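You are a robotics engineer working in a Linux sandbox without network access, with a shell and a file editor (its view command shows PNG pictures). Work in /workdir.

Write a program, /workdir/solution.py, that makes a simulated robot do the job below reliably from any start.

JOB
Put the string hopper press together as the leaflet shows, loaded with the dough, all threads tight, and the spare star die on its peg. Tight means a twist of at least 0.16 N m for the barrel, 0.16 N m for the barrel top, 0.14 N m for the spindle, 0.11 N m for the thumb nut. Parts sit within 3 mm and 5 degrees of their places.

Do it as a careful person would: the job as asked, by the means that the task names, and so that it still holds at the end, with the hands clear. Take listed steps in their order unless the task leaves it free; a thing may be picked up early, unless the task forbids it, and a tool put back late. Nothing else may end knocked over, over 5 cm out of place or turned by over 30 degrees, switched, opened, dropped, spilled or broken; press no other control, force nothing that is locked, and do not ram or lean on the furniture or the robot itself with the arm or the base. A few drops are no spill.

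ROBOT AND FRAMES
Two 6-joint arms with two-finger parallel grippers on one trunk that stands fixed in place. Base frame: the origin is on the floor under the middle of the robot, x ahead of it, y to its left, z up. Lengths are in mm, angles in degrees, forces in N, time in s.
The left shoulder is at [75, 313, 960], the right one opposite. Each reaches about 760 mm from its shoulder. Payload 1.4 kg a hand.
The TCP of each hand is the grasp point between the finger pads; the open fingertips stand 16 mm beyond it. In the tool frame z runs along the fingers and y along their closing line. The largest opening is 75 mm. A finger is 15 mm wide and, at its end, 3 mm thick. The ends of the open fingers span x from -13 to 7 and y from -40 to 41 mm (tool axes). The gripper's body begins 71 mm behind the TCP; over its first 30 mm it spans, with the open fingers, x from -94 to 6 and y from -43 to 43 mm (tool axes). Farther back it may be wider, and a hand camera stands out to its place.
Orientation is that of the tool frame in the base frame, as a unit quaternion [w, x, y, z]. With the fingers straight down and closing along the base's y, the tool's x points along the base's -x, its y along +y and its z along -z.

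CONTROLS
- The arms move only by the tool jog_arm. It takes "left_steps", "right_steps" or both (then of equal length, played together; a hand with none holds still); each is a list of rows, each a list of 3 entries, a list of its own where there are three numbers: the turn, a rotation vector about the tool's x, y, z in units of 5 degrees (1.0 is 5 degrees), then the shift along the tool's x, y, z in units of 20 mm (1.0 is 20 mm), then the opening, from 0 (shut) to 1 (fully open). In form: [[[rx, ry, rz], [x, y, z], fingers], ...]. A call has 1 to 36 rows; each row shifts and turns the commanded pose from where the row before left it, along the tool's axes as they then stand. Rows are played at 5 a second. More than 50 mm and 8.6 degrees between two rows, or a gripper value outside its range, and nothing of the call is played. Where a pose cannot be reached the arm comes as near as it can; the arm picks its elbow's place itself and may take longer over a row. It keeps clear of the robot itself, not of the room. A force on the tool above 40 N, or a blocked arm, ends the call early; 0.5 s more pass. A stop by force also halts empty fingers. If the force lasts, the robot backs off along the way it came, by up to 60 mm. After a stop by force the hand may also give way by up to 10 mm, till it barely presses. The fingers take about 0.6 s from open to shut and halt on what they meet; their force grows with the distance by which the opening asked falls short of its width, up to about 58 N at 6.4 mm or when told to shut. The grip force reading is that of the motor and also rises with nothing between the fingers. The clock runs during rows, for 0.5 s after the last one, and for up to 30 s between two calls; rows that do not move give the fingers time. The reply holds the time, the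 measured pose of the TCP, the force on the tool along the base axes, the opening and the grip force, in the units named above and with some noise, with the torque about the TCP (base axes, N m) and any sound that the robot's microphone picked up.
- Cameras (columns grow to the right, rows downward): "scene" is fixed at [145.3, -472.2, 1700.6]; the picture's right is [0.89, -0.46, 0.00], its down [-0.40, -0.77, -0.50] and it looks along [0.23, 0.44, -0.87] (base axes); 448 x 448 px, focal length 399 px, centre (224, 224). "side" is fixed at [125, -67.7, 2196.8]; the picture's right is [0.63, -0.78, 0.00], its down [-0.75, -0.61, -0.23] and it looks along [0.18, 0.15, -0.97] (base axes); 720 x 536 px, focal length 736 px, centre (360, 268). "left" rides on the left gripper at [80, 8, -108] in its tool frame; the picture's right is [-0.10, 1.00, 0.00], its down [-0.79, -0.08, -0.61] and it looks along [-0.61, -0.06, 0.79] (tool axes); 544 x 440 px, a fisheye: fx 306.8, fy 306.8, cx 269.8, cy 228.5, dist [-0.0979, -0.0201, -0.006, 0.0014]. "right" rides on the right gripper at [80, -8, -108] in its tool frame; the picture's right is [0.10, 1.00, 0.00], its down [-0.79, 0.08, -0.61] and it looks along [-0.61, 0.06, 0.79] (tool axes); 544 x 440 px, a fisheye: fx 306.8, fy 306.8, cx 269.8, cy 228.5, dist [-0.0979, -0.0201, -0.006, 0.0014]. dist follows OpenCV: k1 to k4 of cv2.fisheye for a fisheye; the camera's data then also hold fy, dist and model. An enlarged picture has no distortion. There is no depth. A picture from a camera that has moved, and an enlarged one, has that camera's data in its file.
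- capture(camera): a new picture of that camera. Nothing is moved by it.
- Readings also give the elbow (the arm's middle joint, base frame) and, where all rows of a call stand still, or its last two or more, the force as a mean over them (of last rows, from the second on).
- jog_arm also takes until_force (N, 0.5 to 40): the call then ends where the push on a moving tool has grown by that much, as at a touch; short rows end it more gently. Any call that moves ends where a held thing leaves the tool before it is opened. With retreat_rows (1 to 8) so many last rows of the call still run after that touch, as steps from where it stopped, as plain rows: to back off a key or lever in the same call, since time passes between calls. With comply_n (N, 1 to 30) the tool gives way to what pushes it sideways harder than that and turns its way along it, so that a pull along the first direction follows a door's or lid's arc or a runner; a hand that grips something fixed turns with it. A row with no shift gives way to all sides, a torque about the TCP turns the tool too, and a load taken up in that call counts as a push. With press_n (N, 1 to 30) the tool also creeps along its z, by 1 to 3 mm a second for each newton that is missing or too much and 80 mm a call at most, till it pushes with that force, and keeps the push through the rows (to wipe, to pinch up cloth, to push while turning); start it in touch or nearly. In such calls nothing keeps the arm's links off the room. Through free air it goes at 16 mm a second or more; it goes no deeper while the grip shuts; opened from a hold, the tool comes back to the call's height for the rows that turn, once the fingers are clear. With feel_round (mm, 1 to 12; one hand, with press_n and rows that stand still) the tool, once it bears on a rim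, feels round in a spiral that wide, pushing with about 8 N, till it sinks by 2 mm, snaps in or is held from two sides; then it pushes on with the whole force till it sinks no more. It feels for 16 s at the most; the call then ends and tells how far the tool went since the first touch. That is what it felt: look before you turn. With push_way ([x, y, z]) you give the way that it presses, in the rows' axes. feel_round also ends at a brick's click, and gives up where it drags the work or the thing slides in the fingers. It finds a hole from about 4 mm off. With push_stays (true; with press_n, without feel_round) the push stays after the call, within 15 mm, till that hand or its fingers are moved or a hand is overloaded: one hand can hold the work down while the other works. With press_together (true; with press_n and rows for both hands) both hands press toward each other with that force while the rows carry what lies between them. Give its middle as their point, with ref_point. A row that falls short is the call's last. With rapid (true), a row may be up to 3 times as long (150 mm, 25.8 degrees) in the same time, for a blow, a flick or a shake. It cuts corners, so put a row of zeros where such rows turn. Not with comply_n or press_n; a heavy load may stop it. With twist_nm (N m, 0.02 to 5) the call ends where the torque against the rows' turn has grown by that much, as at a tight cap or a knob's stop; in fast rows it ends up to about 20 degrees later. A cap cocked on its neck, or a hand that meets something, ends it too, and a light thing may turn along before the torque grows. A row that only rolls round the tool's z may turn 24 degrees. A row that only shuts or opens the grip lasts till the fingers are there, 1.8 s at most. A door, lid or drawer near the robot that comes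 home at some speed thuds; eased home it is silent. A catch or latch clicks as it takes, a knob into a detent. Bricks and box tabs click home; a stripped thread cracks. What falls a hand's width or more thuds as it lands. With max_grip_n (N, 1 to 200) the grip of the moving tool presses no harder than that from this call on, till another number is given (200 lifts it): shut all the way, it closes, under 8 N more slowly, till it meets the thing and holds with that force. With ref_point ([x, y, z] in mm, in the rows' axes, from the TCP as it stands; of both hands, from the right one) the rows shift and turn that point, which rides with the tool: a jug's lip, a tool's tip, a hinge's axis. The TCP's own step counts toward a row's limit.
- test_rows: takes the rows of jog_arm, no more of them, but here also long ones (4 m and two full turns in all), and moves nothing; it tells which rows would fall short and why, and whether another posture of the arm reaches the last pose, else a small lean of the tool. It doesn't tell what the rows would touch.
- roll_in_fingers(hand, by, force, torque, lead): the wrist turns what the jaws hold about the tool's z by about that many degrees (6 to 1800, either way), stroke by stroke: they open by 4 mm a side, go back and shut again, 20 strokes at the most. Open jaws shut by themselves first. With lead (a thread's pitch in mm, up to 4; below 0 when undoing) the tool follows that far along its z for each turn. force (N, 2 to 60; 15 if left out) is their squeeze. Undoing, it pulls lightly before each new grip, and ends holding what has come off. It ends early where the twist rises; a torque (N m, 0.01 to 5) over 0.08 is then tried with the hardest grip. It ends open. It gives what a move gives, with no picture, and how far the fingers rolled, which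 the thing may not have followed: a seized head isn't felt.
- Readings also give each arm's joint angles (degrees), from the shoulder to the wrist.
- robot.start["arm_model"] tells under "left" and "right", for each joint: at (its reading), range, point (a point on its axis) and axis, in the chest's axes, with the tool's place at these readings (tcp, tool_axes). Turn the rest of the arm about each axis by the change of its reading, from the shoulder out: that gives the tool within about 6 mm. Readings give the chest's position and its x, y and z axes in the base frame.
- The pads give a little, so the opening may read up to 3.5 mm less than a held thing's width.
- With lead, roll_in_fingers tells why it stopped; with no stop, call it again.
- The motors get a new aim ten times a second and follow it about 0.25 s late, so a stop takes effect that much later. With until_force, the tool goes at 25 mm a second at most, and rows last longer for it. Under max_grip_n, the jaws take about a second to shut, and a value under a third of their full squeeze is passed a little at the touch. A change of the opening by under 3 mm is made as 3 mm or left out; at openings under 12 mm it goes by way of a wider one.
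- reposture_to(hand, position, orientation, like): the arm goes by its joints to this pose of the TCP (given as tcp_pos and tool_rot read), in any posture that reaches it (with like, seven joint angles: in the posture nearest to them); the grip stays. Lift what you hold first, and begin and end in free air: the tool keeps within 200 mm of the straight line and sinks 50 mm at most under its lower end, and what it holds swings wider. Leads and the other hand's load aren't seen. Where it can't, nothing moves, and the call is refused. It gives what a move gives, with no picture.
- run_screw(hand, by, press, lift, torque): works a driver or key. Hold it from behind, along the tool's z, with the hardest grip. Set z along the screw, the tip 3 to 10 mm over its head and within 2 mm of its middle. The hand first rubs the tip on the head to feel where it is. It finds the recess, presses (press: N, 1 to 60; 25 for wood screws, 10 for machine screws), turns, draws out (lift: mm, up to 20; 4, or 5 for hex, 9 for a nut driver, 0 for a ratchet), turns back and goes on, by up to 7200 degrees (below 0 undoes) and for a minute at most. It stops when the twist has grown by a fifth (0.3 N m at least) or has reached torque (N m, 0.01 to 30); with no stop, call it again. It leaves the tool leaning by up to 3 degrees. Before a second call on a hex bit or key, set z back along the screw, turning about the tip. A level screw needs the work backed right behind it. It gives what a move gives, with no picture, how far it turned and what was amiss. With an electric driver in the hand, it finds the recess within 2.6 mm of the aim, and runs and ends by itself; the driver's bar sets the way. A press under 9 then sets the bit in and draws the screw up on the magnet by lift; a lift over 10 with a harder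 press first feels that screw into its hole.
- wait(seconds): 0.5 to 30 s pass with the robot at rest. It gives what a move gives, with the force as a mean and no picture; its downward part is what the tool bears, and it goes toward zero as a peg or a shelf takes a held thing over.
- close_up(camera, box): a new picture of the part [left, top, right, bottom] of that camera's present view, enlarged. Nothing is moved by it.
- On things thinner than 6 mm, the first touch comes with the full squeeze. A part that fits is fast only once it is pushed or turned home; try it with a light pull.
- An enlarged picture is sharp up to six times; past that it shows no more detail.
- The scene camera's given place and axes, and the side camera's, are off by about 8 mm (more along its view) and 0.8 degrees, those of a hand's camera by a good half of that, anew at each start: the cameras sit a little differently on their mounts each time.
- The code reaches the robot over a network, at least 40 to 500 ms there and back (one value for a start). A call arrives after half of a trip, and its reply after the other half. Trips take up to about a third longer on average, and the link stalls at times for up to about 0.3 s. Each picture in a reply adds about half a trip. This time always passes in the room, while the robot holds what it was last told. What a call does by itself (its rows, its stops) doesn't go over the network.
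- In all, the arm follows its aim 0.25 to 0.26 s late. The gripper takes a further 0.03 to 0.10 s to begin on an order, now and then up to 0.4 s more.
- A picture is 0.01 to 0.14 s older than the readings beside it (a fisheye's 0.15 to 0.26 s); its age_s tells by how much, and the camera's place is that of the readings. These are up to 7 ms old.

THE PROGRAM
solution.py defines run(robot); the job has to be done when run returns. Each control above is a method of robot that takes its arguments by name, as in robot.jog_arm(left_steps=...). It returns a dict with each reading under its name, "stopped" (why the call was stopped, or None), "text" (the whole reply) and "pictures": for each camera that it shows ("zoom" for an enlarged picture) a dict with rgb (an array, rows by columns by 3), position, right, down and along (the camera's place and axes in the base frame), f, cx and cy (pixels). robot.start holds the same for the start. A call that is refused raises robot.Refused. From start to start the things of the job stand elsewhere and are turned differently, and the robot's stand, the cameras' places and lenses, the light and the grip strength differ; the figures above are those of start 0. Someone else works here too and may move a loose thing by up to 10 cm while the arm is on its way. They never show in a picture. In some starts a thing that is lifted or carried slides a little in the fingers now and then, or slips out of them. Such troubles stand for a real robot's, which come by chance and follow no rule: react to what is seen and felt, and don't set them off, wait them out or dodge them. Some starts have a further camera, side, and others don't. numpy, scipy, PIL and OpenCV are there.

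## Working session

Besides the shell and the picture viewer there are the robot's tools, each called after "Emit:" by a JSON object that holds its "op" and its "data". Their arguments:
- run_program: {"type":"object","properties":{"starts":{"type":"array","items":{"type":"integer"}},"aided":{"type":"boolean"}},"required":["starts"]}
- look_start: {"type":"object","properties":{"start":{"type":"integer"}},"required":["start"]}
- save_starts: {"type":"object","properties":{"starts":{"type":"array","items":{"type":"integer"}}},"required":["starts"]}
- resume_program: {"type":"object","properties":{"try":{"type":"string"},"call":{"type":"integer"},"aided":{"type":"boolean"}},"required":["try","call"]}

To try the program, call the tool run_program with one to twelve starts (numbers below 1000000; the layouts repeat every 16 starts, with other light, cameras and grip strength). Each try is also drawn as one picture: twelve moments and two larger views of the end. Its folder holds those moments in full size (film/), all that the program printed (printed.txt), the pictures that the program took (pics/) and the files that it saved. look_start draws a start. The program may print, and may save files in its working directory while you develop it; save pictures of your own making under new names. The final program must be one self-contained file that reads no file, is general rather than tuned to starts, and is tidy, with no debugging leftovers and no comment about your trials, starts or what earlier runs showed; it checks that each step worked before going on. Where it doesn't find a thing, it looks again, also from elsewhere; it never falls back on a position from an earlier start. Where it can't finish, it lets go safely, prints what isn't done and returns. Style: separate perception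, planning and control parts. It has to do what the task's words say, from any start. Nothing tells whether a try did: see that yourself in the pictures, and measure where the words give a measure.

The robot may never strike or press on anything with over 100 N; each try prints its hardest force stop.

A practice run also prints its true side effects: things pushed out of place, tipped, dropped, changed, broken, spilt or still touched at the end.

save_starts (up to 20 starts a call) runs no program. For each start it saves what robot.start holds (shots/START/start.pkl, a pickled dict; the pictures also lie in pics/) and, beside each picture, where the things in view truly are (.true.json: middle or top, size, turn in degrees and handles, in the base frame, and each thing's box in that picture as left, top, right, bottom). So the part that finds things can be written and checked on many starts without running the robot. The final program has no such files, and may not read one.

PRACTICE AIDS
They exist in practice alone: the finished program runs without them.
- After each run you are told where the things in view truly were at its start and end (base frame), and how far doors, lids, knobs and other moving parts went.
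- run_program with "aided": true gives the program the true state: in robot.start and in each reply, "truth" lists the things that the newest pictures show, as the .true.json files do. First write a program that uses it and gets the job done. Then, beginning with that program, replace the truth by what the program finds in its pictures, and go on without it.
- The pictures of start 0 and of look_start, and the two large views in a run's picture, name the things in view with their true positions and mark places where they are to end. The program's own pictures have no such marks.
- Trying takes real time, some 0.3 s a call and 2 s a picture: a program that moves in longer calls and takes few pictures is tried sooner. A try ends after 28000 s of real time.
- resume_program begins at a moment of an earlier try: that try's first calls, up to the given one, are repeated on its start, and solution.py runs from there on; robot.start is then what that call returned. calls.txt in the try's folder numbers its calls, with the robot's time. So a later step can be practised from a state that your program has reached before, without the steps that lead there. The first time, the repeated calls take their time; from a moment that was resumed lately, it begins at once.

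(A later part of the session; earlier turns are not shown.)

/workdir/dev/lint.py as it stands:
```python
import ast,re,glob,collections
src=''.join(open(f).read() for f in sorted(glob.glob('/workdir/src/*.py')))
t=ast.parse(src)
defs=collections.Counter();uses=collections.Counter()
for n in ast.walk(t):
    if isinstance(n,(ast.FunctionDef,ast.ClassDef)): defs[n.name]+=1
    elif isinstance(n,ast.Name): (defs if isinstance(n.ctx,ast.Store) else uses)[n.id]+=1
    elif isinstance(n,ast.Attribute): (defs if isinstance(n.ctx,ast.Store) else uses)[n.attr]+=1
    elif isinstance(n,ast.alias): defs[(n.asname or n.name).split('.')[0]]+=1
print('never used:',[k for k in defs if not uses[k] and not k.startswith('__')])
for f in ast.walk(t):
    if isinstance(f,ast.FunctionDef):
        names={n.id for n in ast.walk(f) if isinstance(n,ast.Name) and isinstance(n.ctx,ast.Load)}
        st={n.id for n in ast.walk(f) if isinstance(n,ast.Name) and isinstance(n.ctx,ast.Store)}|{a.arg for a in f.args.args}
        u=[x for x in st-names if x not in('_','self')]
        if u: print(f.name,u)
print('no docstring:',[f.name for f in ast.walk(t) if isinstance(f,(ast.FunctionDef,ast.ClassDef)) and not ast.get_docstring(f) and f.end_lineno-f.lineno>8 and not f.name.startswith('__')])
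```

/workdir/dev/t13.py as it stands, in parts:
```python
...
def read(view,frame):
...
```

```bash
cd /workdir; cat src/36_world.py src/32_search.py
```

```text
# How a part may slip in the fingers: by how much it drops, and by how much it pivots.
SLIPS = [(drop, pivot) for pivot in (0, -9, 9, -18, 18) for drop in (0, 7, -7)]


class World:
    """What is known of the table: the press so far, the loose parts, and the bare top."""

    CELL = 5.0

    def __init__(self, reckoner):
        self.reckoner = reckoner
        self.fitted = {}        # the parts in the press, with their poses in the stand's frame
        self.loose = {}         # the other parts, with their poses,
        self.trust = {}         # how sure these are,
        self.sightings = []     # all places where one seemed to be,
        self.refuted = []       # and those where it turned out not to be
        self.homes = {}         # where each part was first taken from
        self.tried = []         # the places and bearings at which a hand has tried the present part
        self.misses = 0         # how often the fingers have come down on it without getting it
        axes = [np.arange(low, high, self.CELL) for low, high in WORK_AREA]
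        self.cells = np.stack(np.meshgrid(*axes, indexing="ij"), -1)
        self.bare = np.zeros(self.cells.shape[:2], bool)

    @property
    def stand(self):
        return self.reckoner.stand

    @property
    def table(self):
        return self.reckoner.table

    def press(self, without=None, doubted=None):
        """The press as it stands. A doubted part hides what is behind it, but shows no edges."""
        return Group([*STAND.shapes, *(Group(kind.shapes, frame, blank=kind is doubted)
                                       for kind, frame in self.fitted.items()
                                       if kind is not without)], self.stand)

    def others(self, without=None):
        """The loose parts, and the holders from which parts have been taken."""
        parts = [waiting(kind, frame) for kind, frame in self.loose.items() if kind is not without]
        return parts + [Group(kind.holder, pose(place))
                        for kind, place in self.homes.items() if kind.holder]

    def obstacles(self, without=None):
        return [*([] if without is STAND else [self.press(without)]), *self.others(without)]

    def map_bare_table(self, view):
        points = np.c_[self.cells.reshape(-1, 2), np.full(self.bare.size, self.table)]
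        green = view.tint(points, "green") > 0.6
        steep = unit(view.eye - points)[:, 2] > 0.5
        self.bare |= (green & steep & view.shows(points)).reshape(self.bare.shape)

    def fix_hand(self, arm, view, doubted=None, slide=4.0, guess=None):
        """Finds the hand's pose against the press from a picture of it. Tells if that worked.

        If the press does not look as expected, it may have slid or turned on the table.
        """
        state = arm.side, arm.joints, arm.play
        guess, enough = (self.stand, 0.82) if guess is None else (guess, 0.9)

        def fit(start, slide, doubt=False):
            press = self.press(doubted=doubted)
            spread = self.reckoner.sight_model(*state)[1]
            if doubt:
                press.pose, spread = start, spread + np.diag([8, 8, 2, 0.5, 0.5, 5]) ** 2
            return fit_edges(view, press, spread, self.others(), slide, 20 if doubt else 14, start)

        seen = best = fit(self.stand, slide)
        for turn, slide in ((0, 4), (0, 20), (-12, 10), (12, 10), (-24, 10), (24, 10)):
            if best.support < enough:
                other = fit(nudged(guess, np.r_[0, 0, 0, UP * turn]), slide, doubt=True)
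                best = max(best, other, key=lambda fit: fit.support)
        if best.support > max(seen.support + 0.06, 0.7):
            self.reckoner.allow_for(*state, best.pose)
            seen = fit(best.pose, 0)
        if seen.support > 0.7:
            self.reckoner.take_in(*state, seen)
            arm.place_view(view)
        return seen.support > 0.7

    def grounding(self, view, kind, frame):
        """How surely a part stands on a tray or the table, and is not one of the leaflet's."""
        middle = np.r_[footing(kind, frame)[:2], self.table + TRAY_FLOOR]
        points = middle + circles(kind.radius + 8, kind.radius + 16)
        points = points[view.shows(points)
                        & ~Group([waiting(kind, frame), self.press()]).hides(points, view.eye)]
        return ramp(view.tint(points, "green", "dark").mean(), 0.2, 0.5) if len(points) > 7 else 1

    def sight(self, view, kind, upset):
        """All places in a picture at which a part may be."""
        return [Sighting(kind, righted(frame), score * self.grounding(view, kind, frame))
                for score, frame in search(view, kind, self.table, upset)]

    def fix_part(self, view, kind, slide=10.0):
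        """Finds a loose part's exact pose from a close picture. Tells if it is there."""
        expected = waiting(kind, self.loose[kind])
        rocking = 0.4 if expected.pose[2, 2] == 1 else 4
        turning = 5 if kind.period > 90 or has_fallen(expected.pose) else 0.01
        spread = (slide, slide, 0.6 * slide, rocking, rocking, turning)
        seen = fit_in_depth(view, expected, spread, self.obstacles(kind), slide, 0.85)
        if kind is HANDLE:      # It looks much the same when it lies upside down.
            overturned = waiting(kind, expected.pose @ pose(UP * kind.height, (180, 0, 0)))
            other = fit_in_depth(view, overturned, spread, self.obstacles(kind), slide, 0.85)
            seen = max(seen, other, key=lambda fit: fit.support + 0.04 * has_fallen(fit.pose))
        # From close by, polished steel shows the colours of its surroundings.
        coloured = ("steel" in kind.colours or slide < 5
                    or match_colour(view, kind, Group([], seen.pose), 2)[0] > 0.2)
        there = (seen.support > (0.55 if coloured else 0.8)
                 and (slide < 5 or self.grounding(view, kind, seen.pose) > 0.3))
        if there:
            self.restore(kind, righted(seen.pose))
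        return there

    def fix_height(self, view, kind):
        """Checks how far down its thread a part has come. Tells if it stands on the axis."""
        body = Group(kind.shapes, self.stand @ self.fitted[kind])
        seen = fit_edges(view, body, (0.3, 0.3, 3, 0.3, 0.3, 0.01), [self.press(kind)], reach=14)
        level = seen.pose[2, 3] - self.table
        if seen.support > 0.55 and abs(level - self.fitted[kind][2, 3]) > 0.8:
            self.fitted[kind][2, 3] = level - 0.3
        return seen.support > 0.55

    def find_in_seat(self, view, kind):
        """Where a part lies in its seat or on the press, or None; and whether it is seated."""
        seat = self.stand @ self.fitted[kind]
        if kind is DOUGH:
            return None, self.holds_dough(view)
        turning, press = 5 if kind is HANDLE else 0.01, [self.press(kind)]
        seen = fit_edges(view, Group(kind.shapes, seat), (1.5, 1.5, 3, 2, 2, turning), press, 0, 20)
        if not bears_out(view, kind, seen, 0.55, 0):
            levels = np.linspace(kind.seat[2], kind.mouth, 3) + self.table
            bodies = [Group(kind.shapes, pose((*seat[:2, 3], z), seat[:3, :3])) for z in levels]
            fits = [fit_edges(view, body, (10, 10, 2, 8, 8, turning), press, slide, 20)
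                    for body in bodies for slide in (8, 25)]
            fits = [fit for fit in fits if bears_out(view, kind, fit, 0.7, 0.3)
                    and fit.pose[2, 3] > levels[0] - 4]
            if not fits:
                return None, False
            seen = max(fits, key=lambda fit: fit.support)
        miss, sight = difference(seen.pose, seat), unit(seat[:3, 3] - view.eye)
        return seen.pose, (norm(np.cross(sight, miss[:3])) < 1.8 and abs(sight @ miss[:3]) < 4
                           and norm(miss[3:5]) < kind.rocking)

    def holds_dough(self, view):
        """Whether the dough's top shows deep in the barrel, with bare wall above it."""
        top, shares = DOUGH.seat[2] + DOUGH.height, []
        for radius, level in ((12, top), (22, top + 9)):
            points = apply(self.stand, circles(radius) + UP * level)
            points = points[view.shows(points) & ~self.press(DOUGH).hides(points, view.eye)]
            if len(points) < 4:
                return False
            shares.append(view.tint(points, "pale").mean())
        return shares[0] > 0.5 > shares[1]

    def fix_square(self, view):
        """Finds how the spindle's square is turned, by the bearing of its level edges."""
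        frame = fit_edges(view, Group(SPINDLE.shapes[:1], self.stand @ self.fitted[SPINDLE]),
                          (2, 2, 2, 0.3, 0.3, 0.01), slide=3, reach=10).pose
        square, stud = (view.silhouette(Group([disc(*size)], frame))
                        for size in ((6, 71.5, 79), (3.8, 79.5, 95)))
        pixels = np.argwhere(square > stud)[:, ::-1].astype(float)
        slopes = np.stack([view.sample(pixels + step, 1.4) - view.sample(pixels - step, 1.4)
                           for step in np.eye(2)], 1).sum(2)
        here, along = (view.on_level(pixels + step, frame[2, 3] + 76)
                       for step in (0, unit(slopes[:, ::-1] * (1, -1))))
        bearings = bearing((along - here).T)
        # Upright edges look like level ones that run along the line of sight.
        across = np.abs(wrap(bearings - bearing(frame[:3, 3] - view.eye), 180)) > 30
        weights = np.linalg.norm(slopes, axis=1) * across
        yaw = max(np.arange(0, 90, 0.5),
                  key=lambda yaw: weights @ np.exp(-(wrap(bearings - yaw, 90) / 3.5) ** 2))
        self.fitted[SPINDLE] = upright(*SPINDLE.seat, yaw - yaw_of(self.stand))

    def find_stand(self, *views):
        """Searches pictures for the stand. Returns the pose that it seems to have, or None."""
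        press = replace(STAND, shapes=self.press().shapes)
        for view in views:
            score, frame = search_stand(view, press, self.table)
            if score > 0.45:
                return frame
        return None

    def find_parts(self, view, upset=None):
        """Searches a picture for all loose parts, of which one may have fallen over."""
        for old in self.sightings:
            if norm(old.middle - view.eye) < 480 and view.shows(around(old.middle, 30)).all():
                old.score *= 0.7
        for kind in (kind for kind in PARTS if kind not in self.fitted):
            for new in self.sight(view, kind, kind is upset):
                new.score *= 1 - 0.6 * ramp(norm(new.pose[:3, 3] - view.eye), 430, 750)
                new.score *= 0.6 ** sum(map(new.repeats, self.refuted))
                same = [new, *filter(new.repeats, self.sightings)]
                self.sightings = [other for other in self.sightings if other not in same]
                self.sightings.append(max(same, key=lambda other: other.score))
        self.weigh_sightings()

    def examine(self, view, kind, upset=None):
        """Searches an enlarged picture of where a part seems to be, which bears that out or not."""
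        found = [new for new in self.sight(view, kind, kind is upset) if new.score > SURE]
        if found:
            self.sightings = [other for other in self.sightings if other.kind is not kind]
            self.sightings.append(max(found, key=lambda new: new.score))
        else:
            self.refute(kind)
        self.weigh_sightings()

    def weigh_sightings(self):
        """Settles on the likeliest place for each loose part."""
        press = self.press()
        self.sightings = [other for other in self.sightings if other.score > 0.2
                          and press.distance([other.middle])[0] > min(0.6 * other.kind.radius, 9)]
        chosen = best_reading(self.sightings)
        self.loose = {sighting.kind: sighting.pose for sighting in chosen}
        self.trust = {sighting.kind: sighting.score for sighting in chosen}

    def knows(self, kind):
        return kind in self.loose and self.trust[kind] > SURE

    def refute(self, kind):
        """A part is not where it was thought to be."""
        self.refuted.append(Sighting(kind, self.loose.pop(kind)))
        self.sightings = [other for other in self.sightings if not other.repeats(self.refuted[-1])]

    def rethink(self, view, kind):
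        """A close picture does not show a part as expected. It may lie there another way up."""
        expected = Sighting(kind, self.loose[kind])
        self.refute(kind)
        found = [new for new in self.sight(view, kind, True)
                 if new.score > 0.7 and new.pose[:3, 2] @ expected.pose[:3, 2] < 0.98
                 and norm(new.middle - expected.middle) < 35]
        if found:
            self.restore(kind, max(found, key=lambda new: new.score).pose)

    def remove(self, kind):
        """A part has been taken from the table. Returns where it was."""
        taken, self.misses = Sighting(kind, self.loose.pop(kind)), 0
        self.sightings = [other for other in self.sightings if not other.excludes(taken)]
        self.homes.setdefault(kind, footing(kind, taken.pose))
        return taken.pose

    def level_places(self, kind):
        """Places on the trays that are known to be level, since parts have stood there."""
        return [place for other, place in self.homes.items()
                if not other.holder and (other is kind or other.rest == TRAY_FLOOR)]

    def has_room(self, kind, points):
        """Whether a part could lie along these points, clear of the other things."""
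        return Group(self.obstacles(kind)).distance(points).min() > 20

    def off_seat(self, kind):
        return self.loose[kind][:3, 3] - apply(self.stand, kind.seat)

    def suppose_seated(self, kind):
        """A part may have got into its seat by chance, which is still to be checked."""
        if kind in self.loose:
            self.remove(kind)
        self.fitted[kind] = upright(*kind.seat)

    def unseat(self, kind, place):
        """A part is not in its seat: it is higher on its thread, lies near by, or is gone."""
        seat = self.fitted.pop(kind)
        if place is not None:
            miss = difference(place, self.stand @ seat)
            if kind.pitch and norm(miss[:2]) < 3 and norm(miss[3:5]) < 6:
                self.fitted[kind] = shifted(seat, UP * miss[2])
            else:
                self.restore(kind, righted(place))

    def restore(self, kind, frame):
        """A loose part is surely at this pose: it has been set down or seen from close by."""
        self.loose[kind], self.trust[kind] = frame, 1.0
        self.sightings = [other for other in self.sightings if other.kind is not kind]
        self.sightings.append(Sighting(kind, frame))


def bears_out(view, kind, seen, edges, colour):
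    """Whether a fit of a part on the press shows these shares of its edges and of its colour.

    The ring has much the same edges as the brass die, which must therefore show more of both.
    """
    if kind is BRASS_DIE:
        edges = colour = 0.85
    inside = view.silhouette(Group(kind.shapes, seen.pose))
    return seen.support > edges and cv2.mean(view.colour(*kind.colours), inside)[0] >= colour


def fit_camera_mount(arm, view):
    """Corrects the camera's place on the hand by where it shows the fingers. Tells if it could."""
    hand, view.screens = view.screens[0], []
    about_camera = carry_twist(view.eye, hand.position)
    spread = about_camera @ np.diag([3, 3, 3, 0.3, 0.3, 0.3]) ** 2 @ about_camera.T
    seen = fit_in_depth(view, hand, spread, (), 12, 0.92)
    if seen.support > 0.8:
        arm.mount = inverse(seen.pose) @ view.pose
    arm.place_view(view)
    return seen.support > 0.8


def fit_hold(arm, view, obstacles=()):
    """Finds how the part sits in the fingers, also after it has slid. Tells if it could."""
    shapes, tip = view.screens.pop().shapes, apply(arm.tool, FINGERTIP)

    def fit(frame, spread, slide, reach):
        axes = carry_twist(tip, frame[:3, 3]) @ np.kron(np.eye(2), arm.tool[:3, :3])
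        covariance = axes @ np.diag(np.square(spread)) @ axes.T
        return fit_edges(view, Group(shapes, frame), covariance, obstacles, slide, reach)

    def merit(seen):
        return seen.support - 0.004 * norm(difference(seen.pose, expected))

    expected = arm.tool @ arm.first_hold
    seen = best = fit(expected, (1.5, 1, 1.5, 1, 2, 2), 3, 14)
    for drop, pivot in SLIPS:
        if merit(best) < 0.85:
            start = turned(shifted(expected, -UP * drop), pivot * arm.tool[:3, 1], tip)
            best = max(best, fit(start, (4, 1.5, 4, 1.5, 5, 2), 6, 20), key=merit)
    if merit(best) > merit(seen) + 0.05:
        seen = fit(best.pose, (4, 1.5, 4, 1.5, 5, 2), 0, 10)
        arm.first_hold = inverse(arm.tool) @ seen.pose
    if seen.support > 0.45:
        arm.hold = inverse(arm.tool) @ seen.pose
    arm.place_view(view)
    return seen.support > 0.45


def righted(frame):
    """The pose set quite upright if it leans no more than may be a fault of the fit."""
    return upright(*frame[:3, 3], yaw_of(frame)) if norm(lean_of(frame)) < 5 else frame


def around(point, radius):
    """Points that span a ball, for a picture to take in."""
    return point + radius * np.vstack([np.eye(3), -np.eye(3)])


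# ======================================================================
# Perception: searching a picture for a part
# ======================================================================

WORK_AREA = ((120.0, 800.0), (-560.0, 640.0))       # what the arms can reach of the table
CLOSE = 1.6     # pixels for a millimetre, from which a part's edges alone tell what it is
SURE = 0.5      # the score over which a sighting needs no other to bear it out


def in_work_area(point):
    return all(low < value < high for value, (low, high) in zip(point, WORK_AREA))


def waiting(kind, frame):
    """The part as it waits to be taken."""
    holder = () if has_fallen(frame) else kind.holder
    return Group([*kind.shapes, Group(holder, blank=True)], frame)


def match_colour(view, kind, body, reach=0):
    """Slides the part's silhouette by up to reach pixels to where its colour fills it and ends.

    Returns a score of at most 1, and the shift.
    """
    patch = () if has_fallen(body.pose) else kind.patch
    shape = view.silhouette(Group(patch or kind.shapes, body.pose))
    left, top, width, height = cv2.boundingRect(shape)
    rim = max(2, int(0.12 * np.sqrt(shape.sum())))
    if not 12 < shape.sum() < 0.5 * shape.size:
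        return 0.0, np.zeros(2)
    pad = rim + reach

    def window(image, margin):
        image = cv2.copyMakeBorder(image, pad, pad, pad, pad, cv2.BORDER_CONSTANT, value=0)
        return image[top + pad - margin:top + pad + height + margin,
                     left + pad - margin:left + pad + width + margin].astype(np.float32)

    inner = window(shape, rim)
    brush = cv2.getStructuringElement(cv2.MORPH_ELLIPSE, (2 * rim + 1, 2 * rim + 1))
    outer = cv2.dilate(inner, brush) - inner
    seen = window(1 - view.blind, pad)
    colour = window(view.colour(*kind.colours), pad) * seen
    filled, spilt = (cv2.matchTemplate(colour, mask, cv2.TM_CCORR) / np.maximum(
        cv2.matchTemplate(seen, mask, cv2.TM_CCORR), 0.75 * mask.sum()) for mask in (inner, outer))
    _, score, _, place = cv2.minMaxLoc(filled - spilt)
    return score, np.array(place, float) - reach


def colour_candidates(view, kind, table, lean=0):
    """Poses at which patches of the part's colour could be the part, the likeliest first."""
    mask = (view.colour(kind.colours[0]) * (1 - view.blind) > 0.5).astype(np.uint8)
    mask = cv2.morphologyEx(mask, cv2.MORPH_CLOSE, np.ones((3, 3)))
    _, _, stats, middles = cv2.connectedComponentsWithStats(mask)
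    lying, found = pose(turn=(0, lean, 0)), []
    share = 0.2 if kind.name == STAND.name else 0.5 if lean else 0.7
    core = apply(lying, UP * kind.height * share)       # where the patch's middle lies on it
    level = table + core[2] + (TRAY_FLOOR - footing(kind, lying)[2] if lean else kind.rest)
    period = 360 if lean % 180 else kind.period
    for (_, _, width, height, area), middle in zip(stats[1:], middles[1:]):
        spot = view.on_level(middle, level)[0]
        size = view.scale(spot) * kind.radius
        largest = 3 * size + 60 * view.scale(spot)
        if not in_work_area(spot) or not 0.1 * size < np.sqrt(area) < largest:
            continue
        tried = []
        for yaw in np.arange(0, period, 12) if period > 90 else [0]:
            place = spot
            for reach in (int(max(width / 2, height / 2, size)), 3, 0):
                frame = upright(*place, yaw) @ shifted(lying, -core)
                if reach:
                    score, shift = match_colour(view, kind, Group([], frame), reach)
                    place = view.on_level(view.project(place) + shift, level)[0]
                if score < 0.2:
                    break
            tried.append((score, frame))
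        found += sorted(tried, key=lambda item: -item[0])[:3]
    return [frame for score, frame in sorted(found, key=lambda item: -item[0]) if score > 0.25]


def rate_sighting(view, kind, frame):
    """How well edges and colour bear out that the part is at this pose, from 0 to 1."""
    body = waiting(kind, frame)
    colour = match_colour(view, kind, body, 1)[0]
    if view.scale(body.position) > CLOSE:
        return Outline(view, body, view.screens).support() * ramp(colour, 0, 0.5)
    score = Outline(view, body, view.screens).support(1.2) * colour
    if kind.pierced is not None and not has_fallen(frame):
        middle, beside = (view.sample(view.project(apply(frame, points))).mean(1) for points in (
            [UP * kind.height], [UP * kind.height + 0.6 * kind.grip.width / 2 * heading(angle)
                                 for angle in range(0, 360, 45)]))
        dark = ramp(np.median(beside) - middle[0], 10, 30)
        score *= 0.5 + 0.5 * (dark if kind.pierced else 1 - dark)
    return max(score, 0)


def search(view, kind, table, upset=False):
    """Poses at which a loose part may be, each after its score. If upset, it may lie anyhow."""
    found, rocking = [], 8 if upset else 0.5
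    for lean in (0, *kind.leans) if upset else (0,):
        spread = (15, 15, 5, rocking, rocking, 10 if lean or kind.period > 90 else 0.01)
        frames = colour_candidates(view, kind, table, lean)[:4]
        if lean % 180:      # its colour hardly tells which way round a lying part is
            frames += [turned(frame, UP * 180, footing(kind, frame)) for frame in frames[:2]]
        for frame in frames:
            reach = 20 if view.scale(frame[:3, 3]) > CLOSE else 5
            frame = fit_edges(view, waiting(kind, frame), spread, reach=reach).pose
            found.append((rate_sighting(view, kind, frame) * (0.92 if lean else 1), frame))
    return found


def search_stand(view, kind, table):
    """The score and the pose of the likeliest stand, with the camera's pose known only roughly.

    Its plate is first laid on the outline of the red patch, and then tried both ways round.
    """
    spread, patch, best = (25, 25, 22, 3.5, 3.5, 10), view.stencil(*kind.colours), (0.0, None)
    half_turn = turned(np.eye(4), UP * 180, np.array([PLATE[0], 0, 0]))
    for frame in colour_candidates(view, kind, table)[:6]:
        plate = Group([kind.shapes[0], Group(kind.shapes[1:], blank=True)], frame)
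        for flip in (np.eye(4), half_turn):
            plate.pose = frame = frame @ flip
            for _ in range(2):
                frame = fit_edges(patch, plate, spread, reach=20, start=frame).pose
            seen = fit_edges(view, waiting(kind, plate.pose), spread, reach=10, start=frame).pose
            best = max(best, (rate_sighting(view, kind, seen), seen), key=lambda item: item[0])
            if best[0] > 0.65:
                return best
    return best


@dataclass(eq=False)
class Sighting:
    """A place where a part seems to be."""

    kind: Kind
    pose: np.ndarray
    score: float = 1.0

    @property
    def middle(self):
        return apply(self.pose, UP * self.kind.height / 2)

    def repeats(self, other):
        return self.kind is other.kind and norm(self.middle - other.middle) < 20

    def covers(self, point):
        return waiting(self.kind, self.pose).distance([point])[0] < 5

    def excludes(self, other):
        """Whether the two cannot both be right."""
        room = max(25, 0.75 * (min(self.kind.radius, 31) + min(other.kind.radius, 31)))
        return (self.kind is other.kind or norm((self.middle - other.middle)[:2]) < room
                or self.covers(other.middle) or other.covers(self.middle))


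def best_reading(sightings):
    """The sightings that go together and are the surest as a whole."""
    if not sightings:
        return []
    one = np.eye(len(sightings))
    rivals = [one[i] + one[j] for i, a in enumerate(sightings) for j, b in enumerate(sightings[:i])
              if a.excludes(b)]
    chosen = milp([-sighting.score ** 3 for sighting in sightings], integrality=1,
                  constraints=LinearConstraint([*one, *rivals], ub=1)).x
    return [sighting for sighting, share in zip(sightings, chosen) if share > 0.5]
```

```bash
cd /workdir; cat src/40_plan.py
```

```text
# ======================================================================
# Planning: postures, grasps and paths
# ======================================================================

STRAIGHT_ELBOW, BENT_ELBOW, STEADY_ELBOW = 20.0, 50.0, 75.0
TILTS, STEEP_TILTS = range(-40, 50, 5), range(-65, 75, 5)
TRAVEL_ROOM = 30.0
LONGEST_STROKE = 150.0
RISE = 15.0         # how far over its mouth a part is brought before it is lined up


@dataclass
class Grasp:
    """How a hand is to take a loose part."""

    arm: "Arm"
    grip: Grip
    yaw: float
    tilt: float
    release: tuple = None       # the place, bearing and tilt, if the part is to be set down again


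def hand_pose(tip, yaw, tilt, roll=0.0):
    """The tool's pose with the fingertips at a point, tilted from down toward the bearing yaw."""
    axes = rotation((0, 0, yaw)) @ rotation((0, 180 - tilt, 0)) @ rotation((roll, 0, 0))
    return pose(tip - axes @ FINGERTIP, axes)


def hand_yaw(tool):
    return bearing(tool[:3, 1]) - 90


def hand_tilt(tool):
    return np.degrees(np.arctan2(tool[:3, 2] @ heading(hand_yaw(tool)), -tool[2, 2]))


def backed(tool, distance):
    """The tool's pose drawn back along its fingers."""
    return shifted(tool, -distance * tool[:3, 2])


def outward(arm, point):
    return bearing(point - arm.foot)


def reach(arm, tool, near=None, margin=3.0):
    """Joint angles for a pose of the tool that keep a margin to the limits, or None."""
    low, high = arm.chain.low + margin, arm.chain.high - margin
    low[2] = max(low[2], STRAIGHT_ELBOW + 2 * margin)
    if near is None:
        swing = np.sign(arm.chain.axes[0, 2]) * outward(arm, tool[:3, 3])
        near = np.array([swing, 35, 85, 50, 90, 0.0])
    return solve_joints(arm.forward, tool, near, low, high)


def clearance(world, arm, joints, gap, without=None, tips=True):
    """The least room between the arm with its load and the table, its things or the trunk."""
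    tool, _, places, _ = arm.forward(joints)
    balls = hand_balls(5 * round(gap / 5))
    balls = balls if tips else balls[balls[:, 2] < 4]
    fingers = tool[:3, 2]
    motor = places[4] + 25 * unit(np.cross(fingers, np.cross(places[4] - places[5], fingers)))
    points = np.vstack([apply(tool, balls[:, :3]), np.linspace(places[2], places[4], 5), motor])
    radii = np.r_[balls[:, 3], [45] * 5, 44]
    if arm.held and tips:
        corners = np.vstack(Group(arm.held.shapes, tool @ arm.hold).hulls())[::2]
        points, radii = np.vstack([points, corners]), np.r_[radii, np.zeros(len(corners))]
    room = min((points[:, 2] - radii).min() - world.table - TRAY_FLOOR,
               (TRUNK.distance(points) - radii).min(), 60)
    for body in world.obstacles(without):
        near = np.linalg.norm(points[:, :2] - body.position[:2], axis=1) - radii < 130 + room
        if near.any():
            room = min(room, (body.distance(points[near]) - radii[near]).min())
    return room


def straight_path(arm, goal, step=15.0, whole=True):
    """Joint angles that take the hand along a straight line to a pose, or as far as it can go."""
    start, joints, path = arm.tool, arm.joints, []
    twist = difference(goal, start)
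    count = 1 + int(max(norm(twist[:3]) / step, norm(twist[3:]) / 8))
    for share in np.arange(1, count + 1) / count:
        joints = reach(arm, nudged(start, share * twist), joints, margin=0.5)
        if joints is None and (whole or not path):
            raise Trouble("a pose is out of reach")
        if joints is None:
            break
        path.append(joints)
    return path


def raised(arm, joints, height):
    """The posture with the hand lifted as far toward a height as it goes, drawn in if need be."""
    tool = arm.forward(joints)[0]
    inward = -heading(outward(arm, tool[:3, 3]))
    for rise, drawn in product(np.arange(height - tool[2, 3], 0, -40), range(0, 200, 20)):
        posture = reach(arm, shifted(tool, UP * rise + inward * drawn), joints)
        if posture is not None:
            return posture
    return joints


def free_path(world, arm, goal):
    """Joint angles that lead to the goal posture over the things on the table.

    Near its two ends, which may lie close to something, the path needs less room.
    """
    gap = max(arm.gap, arm.asked_gap)
    ends = np.array([arm.forward(joints)[0][:3, 3] for joints in (arm.joints, goal)])
    rooms = np.array([clearance(world, arm, joints, gap) - 2 for joints in (arm.joints, goal)])

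    def spare_room(joints):
        aside = np.linalg.norm(arm.forward(joints)[0][:2, 3] - ends[:, :2], axis=1)
        return clearance(world, arm, joints, gap) - min(TRAVEL_ROOM, *(rooms + 0.6 * aside))

    best = (-np.inf, [goal])
    for height in np.r_[0, np.arange(ends[:, 2].min() + 25, world.table + 380, 25)]:
        path = [*(raised(arm, end, height) for end in (arm.joints, goal) if height), goal]
        spare = np.inf
        for a, b in zip([arm.joints, *path], path):
            for joints in np.linspace(a, b, 3 + int(np.abs(b - a).max() / 2.5))[1:-1]:
                if spare > best[0]:
                    spare = min(spare, spare_room(joints))
        if spare >= 0:
            return path
        best = max(best, (spare, path), key=lambda item: item[0])
    if best[0] < 12 - TRAVEL_ROOM:
        raise Trouble("there is no free way for the arm")
    return best[1]


def vantage(world, arm, point, distance, turn=0.0, tilt=10.0, roll=0.0, below=10.0):
    """A posture in which the camera sees a point from a distance, clear of the fingertips."""
    eye = arm.mount[:3, 3]
    sight = rotation((0, below, 0)) @ unit(FINGERTIP - eye)
    for more in range(0, 45, 5):
        for share in (1.0, 0.6):
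            yaw = outward(arm, point) + turn * share
            tool = hand_pose(np.zeros(3), yaw, tilt + more, roll * share)
            tool = shifted(tool, point - apply(tool, eye + sight * distance))
            joints = reach(arm, tool, margin=5)
            if joints is not None and clearance(world, arm, joints, FULL_GAP) > 40:
                return joints
    return None


def rate_posture(world, arm, tip, yaw, tilt, gap, rise, without=None, roll=0.0):
    """What it costs to work at a point with this hand pose, coming from rise mm above.

    At the press, where no part is left out, the fine work wants the elbow bent further.
    """
    tool = hand_pose(tip, yaw, tilt, roll)
    joints = reach(arm, tool, margin=6)
    if joints is None:
        return np.inf
    above = reach(arm, shifted(tool, UP * rise), joints, 4)
    if above is None:
        return np.inf
    room = clearance(world, arm, joints, gap, without, tips=False)
    stretch = max(BENT_ELBOW - min(joints[2], above[2]), 0)
    stretch += 0.5 * max(STEADY_ELBOW - joints[2], 0) * (without is None)
    return np.inf if room < 3 else 1.5 * max(14 - room, 0) + 0.5 * stretch


def best_yaw(world, arm, tip, yaws, *posture):
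    """The cheapest of some bearings (cost, yaw) for the hand, its posture's cost included.

    Bearings that have been tried at this place cost more.
    """
    tried = np.array([yaw for place, yaw in world.tried if norm((place - tip)[:2]) < 20])
    best = (np.inf, None)
    for cost, yaw in sorted(yaws):
        cost += 8 * np.exp(-(wrap(tried - yaw) / 20) ** 2).sum()
        if cost < best[0]:
            best = min(best, (cost + rate_posture(world, arm, tip, yaw, *posture), yaw),
                       key=lambda item: item[0])
    return best


def rate_yaws(arm, point, yaws=None):
    """These bearings, or all, each with a cost for turning the hand from straight out."""
    straight = outward(arm, point)
    yaws = straight + np.arange(-105, 106, 15) if yaws is None else yaws
    return [(0.08 * abs(wrap(yaw - straight)), yaw) for yaw in yaws]


def grip_on(kind, frame):
    return kind.waist if has_fallen(frame) else kind.grip


def hover_height(kind, grip):
    """How far from its grip the hand waits before it comes down on a part."""
    if grip is kind.waist:
        return min(kind.radius, kind.height) + 25
    return max(kind.height - grip.height + 15, 28)


def lean_toward(frame, yaw):
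    """How far a part leans toward a bearing. The hand's tilt must grow by that to right it."""
    return np.degrees(np.arctan2(frame[:3, 2] @ heading(yaw), frame[2, 2]))


def crosswise(kind, frame):
    """The bearing that the hand must have, or have reversed, to grip a part; None if any does."""
    if kind is HANDLE:
        return yaw_of(frame)
    return bearing(frame[:3, 2]) if abs(frame[2, 2]) < 0.99 else None


def grasp_pose(kind, frame, grip, yaw, tilt):
    """The tool's pose for gripping a loose part, from about this bearing."""
    across = crosswise(kind, frame)
    yaw = yaw if across is None else yaw + wrap(across - yaw, 180)
    height = grip.height if has_fallen(frame) else grip.height_at(tilt + lean_toward(frame, yaw))
    tool = hand_pose(apply(frame, (grip.along, 0, height)), yaw, tilt, grip.roll)
    return backed(tool, -7) if has_fallen(frame) else tool


def stances(arm, kind, frame):
    """The ways to face a loose part: bearings with their costs, and its lean toward them."""
    point, across = frame[:3, 3], crosswise(kind, frame)
    if across is None:
        leans = (-180, 180) if has_fallen(frame) else (0,)
        return [(rate_yaws(arm, point), lean) for lean in leans]
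    leans = [(yaw, lean_toward(frame, yaw)) for yaw in (across, across + 180)]
    leans += [(yaw, lean - 360 * np.sign(lean)) for yaw, lean in leans if abs(lean) > 160]
    return [(rate_yaws(arm, point, [yaw]), lean) for yaw, lean in leans]


def remoteness(arm, frame):
    """The cost of working far from the shoulder, where the hand's pose is known less well."""
    return 0.05 * norm((arm.foot - frame[:3, 3])[:2])


def rate_grasp(world, arm, kind, grip, yaws, tilt):
    """The cheapest of some bearings for gripping a loose part with this tilt, after its cost."""
    tip = apply(grasp_pose(kind, world.loose[kind], grip, yaws[0][1], tilt), FINGERTIP)
    rise = hover_height(kind, grip)
    return best_yaw(world, arm, tip, yaws, tilt, grip.opening, rise, kind, grip.roll)


def plan_seating(world, arm, kind, tilt):
    """The cost and the bearing of the hand for bringing a part to its seat."""
    tip = apply(world.stand, (*kind.seat[:2], kind.release + kind.grip.height_at(tilt)))
    if kind is HANDLE:
        square = yaw_of(world.stand @ world.fitted[SPINDLE])
        yaws = rate_yaws(arm, tip, square + np.arange(0, 360, 90))
    elif kind.pitch:
        # The hand comes wound back, with as long a first stroke before it as it can have.
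        yaws = [(0.12 * (60 - back), outward(arm, tip) + back) for back in range(60, 10, -10)]
    else:
        yaws = rate_yaws(arm, tip)
    if kind is STAR_DIE:    # The ring should not stand between the camera and the peg.
        rim, press = tip + circles(kind.radius)[::3] + UP * RISE, world.press()
        eyes = [apply(hand_pose(tip + UP * RISE, yaw, tilt), arm.mount[:3, 3]) for _, yaw in yaws]
        yaws = [(cost + 40 * press.hides(rim, eye).mean(), yaw)
                for (cost, yaw), eye in zip(yaws, eyes)]
    rise = RISE + kind.mouth - kind.release
    return best_yaw(world, arm, tip, yaws, tilt, kind.grip.width + 8, rise)


def plan_grasp(world, arms, kind):
    """A grasp in which a loose part can be brought straight to its seat, or None.

    The spindle cannot be stood up on the tray, so the hand may bring it at a steeper tilt.
    """
    frame, steepest, best = world.loose[kind], 70 if kind is SPINDLE else 46, (np.inf, None)
    grip = grip_on(kind, frame)
    for arm in sorted(arms, key=lambda arm: remoteness(arm, frame)):
        far = remoteness(arm, frame)
        for yaws, lean in stances(arm, kind, frame):
            for tilt in sorted(TILTS, key=lambda tilt: abs(tilt + lean - kind.tilt)):
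                cost = far + 0.4 * abs(tilt + lean - kind.tilt)
                if cost < best[0] and -3 < tilt + lean < steepest:
                    cost += plan_seating(world, arm, kind, tilt + lean)[0]
                    if cost < best[0]:
                        more, yaw = rate_grasp(world, arm, kind, grip, yaws, tilt)
                        if cost + more < best[0]:
                            best = cost + more, Grasp(arm, grip, yaw, tilt)
    return best[1]


def plan_nudge(world, arms, aside):
    """The arm, its bearing and its tilt for closing the fingers over the ring from a side."""
    tip, plans = apply(world.stand, UP * RING_TOP), []
    for arm, tilt in product(arms, range(0, 50, 10)):
        yaws = [(cost + 40 * abs(np.cos(np.radians(yaw - aside))), yaw)
                for cost, yaw in rate_yaws(arm, tip)]
        cost, yaw = best_yaw(world, arm, tip, yaws, tilt, FULL_GAP, 30)
        plans.append((cost + 0.6 * tilt, (arm, yaw, tilt)))
    cost, plan = min(plans, key=lambda item: item[0])
    if cost == np.inf:
        raise Trouble("the ring is out of reach")
    return plan


def release_options(world, arm, kind):
    """Places, bearings and tilts at which the hand can let go of a fallen part, with their costs.

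    At a steep tilt the hand has to stay a little higher. The handle is set on one end beside
    the place, and tips over onto it toward the hand.
    """
    lift, options = UP * (kind.radius - 4), []
    places = sorted(world.level_places(kind), key=lambda place: norm(place - arm.foot))[:2]
    for place, turn, tilt in product(places, (-105, -75, 0, 75, 105), STEEP_TILTS):
        yaw = outward(arm, place) + turn
        if kind is HANDLE:
            half = kind.radius * np.sign(tilt) * heading(yaw)
            if not world.has_room(kind, np.linspace(place - half, place + half, 9)):
                continue
            place = place + 0.8 * half
        for drop in (-3, 9, 21):
            cost = rate_posture(world, arm, place + lift + UP * drop, yaw, tilt, FULL_GAP, 35, kind)
            if cost < np.inf:
                options.append((cost + 25 * drop / kind.radius, (place + UP * drop, yaw, tilt)))
    return options


def rate_release(arm, kind, place, yaw, lean):
    """What it costs to let go of a part that leans so far toward the bearing yaw.

    Best of all it comes to stand. Else it should lie with its head across the arm's line and
    a little toward the robot, from where the hand can turn it farthest.
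    """
    if kind is HANDLE:
        return 0.25 * abs(lean) if abs(lean) < 82 else np.inf
    tipping = np.degrees(np.arctan2(kind.radius, kind.height / 2))
    if abs(lean) < 0.85 * tipping and not kind.holder:
        return 0.7 * abs(lean)
    head = abs(wrap(yaw + 180 * (lean < 0) - outward(arm, place)))
    return min(60 + 0.5 * rest + 2 * abs(abs(lean) - rest) + 0.5 * abs(head - 105)
               for rest in kind.leans)


def plan_righting(world, arms, kind):
    """A grasp in which a fallen part can be set down better than it lies, or None."""
    frame, best = world.loose[kind], (np.inf, None)
    grip = grip_on(kind, frame)
    for arm in arms:
        releases, far = release_options(world, arm, kind), remoteness(arm, frame)
        for (yaws, lean), tilt in product(stances(arm, kind, frame), STEEP_TILTS):
            cost, yaw = rate_grasp(world, arm, kind, grip, yaws, tilt)
            for more, (place, facing, final) in releases if cost < np.inf else ():
                total = far + 0.5 * (cost + more) + rate_release(arm, kind, place, facing,
                                                                 tilt + lean - final)
                if total < best[0]:
                    best = total, Grasp(arm, grip, yaw, tilt, (place, facing, final))
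    return best[1]


def plan_clearing(world, arms, kind):
    """A grasp in which a part can be moved by one of its ends to its tray's middle, or None."""
    frame, best = world.loose[kind], (np.inf, None)
    homes = sorted(world.homes.values(), key=lambda place: norm(place - frame[:3, 3]))[:3]
    places = np.vstack([np.zeros(3), circles(40)[::6]]) + np.mean(homes, 0) if homes else ()
    places = [place for place in places if norm(place - frame[:3, 3]) > 30]
    for arm, grip, tilt in product(arms, kind.ends, (10, 25, 40)):
        for yaws, _ in stances(arm, kind, frame):
            cost, yaw = rate_grasp(world, arm, kind, grip, yaws, tilt)
            cost += remoteness(arm, frame) + 0.4 * tilt + abs(grip.roll)
            for place in places if cost < best[0] else ():
                half = kind.radius * heading(yaw)
                total = cost + rate_posture(world, arm, place + UP * 4, yaw, tilt, 60, 35, kind)
                if total < best[0] and world.has_room(kind, np.linspace(-half, half, 9) + place):
                    release = place, yaw, tilt if has_fallen(frame) else None
                    best = total, Grasp(arm, grip, yaw, tilt, release)
    return best[1]


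def plan_taking(world, arms, kind):
    """A grasp of a loose part, or None. One that the fingers have twice missed is moved first."""
    planners, fallen = [plan_grasp, plan_righting], has_fallen(world.loose[kind])
    planners.insert(0 if world.misses % 3 == 2 else 2 if fallen else 1, plan_clearing)
    return next(filter(None, (planner(world, arms, kind) for planner in planners)), None)


def carrying_pose(arm, point, yaw):
    """The tool's pose that holds its part upright on a point, with the hand at a bearing."""
    tool = turned(arm.tool, -lean_of(arm.tool @ arm.hold), point)
    tool = turned(tool, UP * (yaw - hand_yaw(tool)), point)
    return shifted(tool, point - (tool @ arm.hold)[:3, 3])


def resting_pose(arm, place, yaw, tilt):
    """The tool's pose that sets its part on a place: upright, or else with this tilt."""
    if tilt is None:
        return carrying_pose(arm, place, yaw)
    tool = hand_pose(place, yaw, tilt)
    return shifted(tool, UP * (place - footing(arm.held, tool @ arm.hold)))


def stroke_range(world, arm, tool):
    """How far the hand can turn either way about the press's axis from this pose."""
    axis, limits = world.stand[:3, 3], []
    straight = wrap(outward(arm, axis) - hand_yaw(tool))
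    for step in (-5, 5):
        angle, joints = straight, reach(arm, turned(tool, UP * straight, axis))
        while joints is not None and abs(angle - straight) < LONGEST_STROKE:
            joints = reach(arm, turned(tool, UP * (angle + step), axis), joints, 9)
            angle += step * (joints is not None)
        limits.append(angle)
    return limits


def plan_strokes(world, arm, tip, wanted, hover):
    """The least tilt at which the hand can turn this far about a point, and its two end bearings.

    The less it is tilted, the truer the reading of the twist.
    """
    plans, straight = [(-np.inf, 0, 0, 0)], outward(arm, tip)
    for tilt in range(10, 50, 5):
        tool = hand_pose(tip, straight, tilt)
        if reach(arm, backed(tool, hover), margin=5) is not None:
            low, high = stroke_range(world, arm, tool)
            merit = min(high - low, wanted) - 1.5 * tilt
            plans.append((merit, tilt, straight + low, straight + high))
    _, tilt, low, high = max(plans)
    if high - low < 20:
        raise Trouble("the thread is out of reach")
    return tilt, low, high


def plan_drag(world, arms):
    """The shift over the bare table that brings the stand nearest to both arms."""
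    x, length, width, corner = PLATE
    rim = np.array(slab(x, 0, 0, length, width, corner, 3))
    rim = apply(world.stand, np.vstack([np.linspace(a, b, 1 + int(norm(b - a) / 10), endpoint=False)
                                        for a, b in zip(rim, np.roll(rim, -1, 0))]))[:, :2]
    cells = np.c_[world.cells.reshape(-1, 2), np.full(world.bare.size, world.table + 6)]
    under = (world.press().distance(cells) < 14).reshape(world.bare.shape)
    bare = cv2.morphologyEx((world.bare | under).astype(np.uint8), cv2.MORPH_CLOSE, np.ones((2, 2)))
    room = cv2.distanceTransform(bare, cv2.DIST_L2, 5) * world.CELL

    def room_at(shift):
        places = (rim + shift - world.cells[0, 0]) / world.CELL
        return pick_pixels(room, places[:, ::-1]).min()

    def cost(shift):
        ring = world.stand[:2, 3] + shift
        far = {side: norm(ring - arm.foot[:2]) for side, arm in arms.items()}
        return max(far["right"], far["left"] - 40, 400) + 0.05 * norm(shift)

    shifts = [np.array([dx, dy], float) for dx in range(-260, 1, 10) for dy in range(-120, 121, 10)]
    for shift in sorted(shifts, key=cost):
        if cost(shift) > cost(np.zeros(2)) - 15:
            break
        if all(room_at(shift * share) >= 8 + 10 * min(2 * share, 1)
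               for share in np.linspace(1, 0.1, 10)):
            return np.r_[shift, 0]
    return None
```

```bash
cd /workdir; python3 dev/lint.py; awk 'length>100' src/*.py; cat src/*.py > solution.py; python3 -c "import ast;ast.parse(open('solution.py').read())"; rm -rf dev/old/src_0310; cp -r src dev/old/src_0310; cp solution.py dev/old/solution_096.py; wc solution.py; grep -n "truth\|pickle\|open(" solution.py; df -h /workdir | tail -1
```

```text
never used: ['run', '_']
edges ['eye']
hides ['eye']
no docstring: ['stand_shapes', 'note']
  2910  16728 136014 solution.py
/dev/vda        252G   16G   66G  20% /
```

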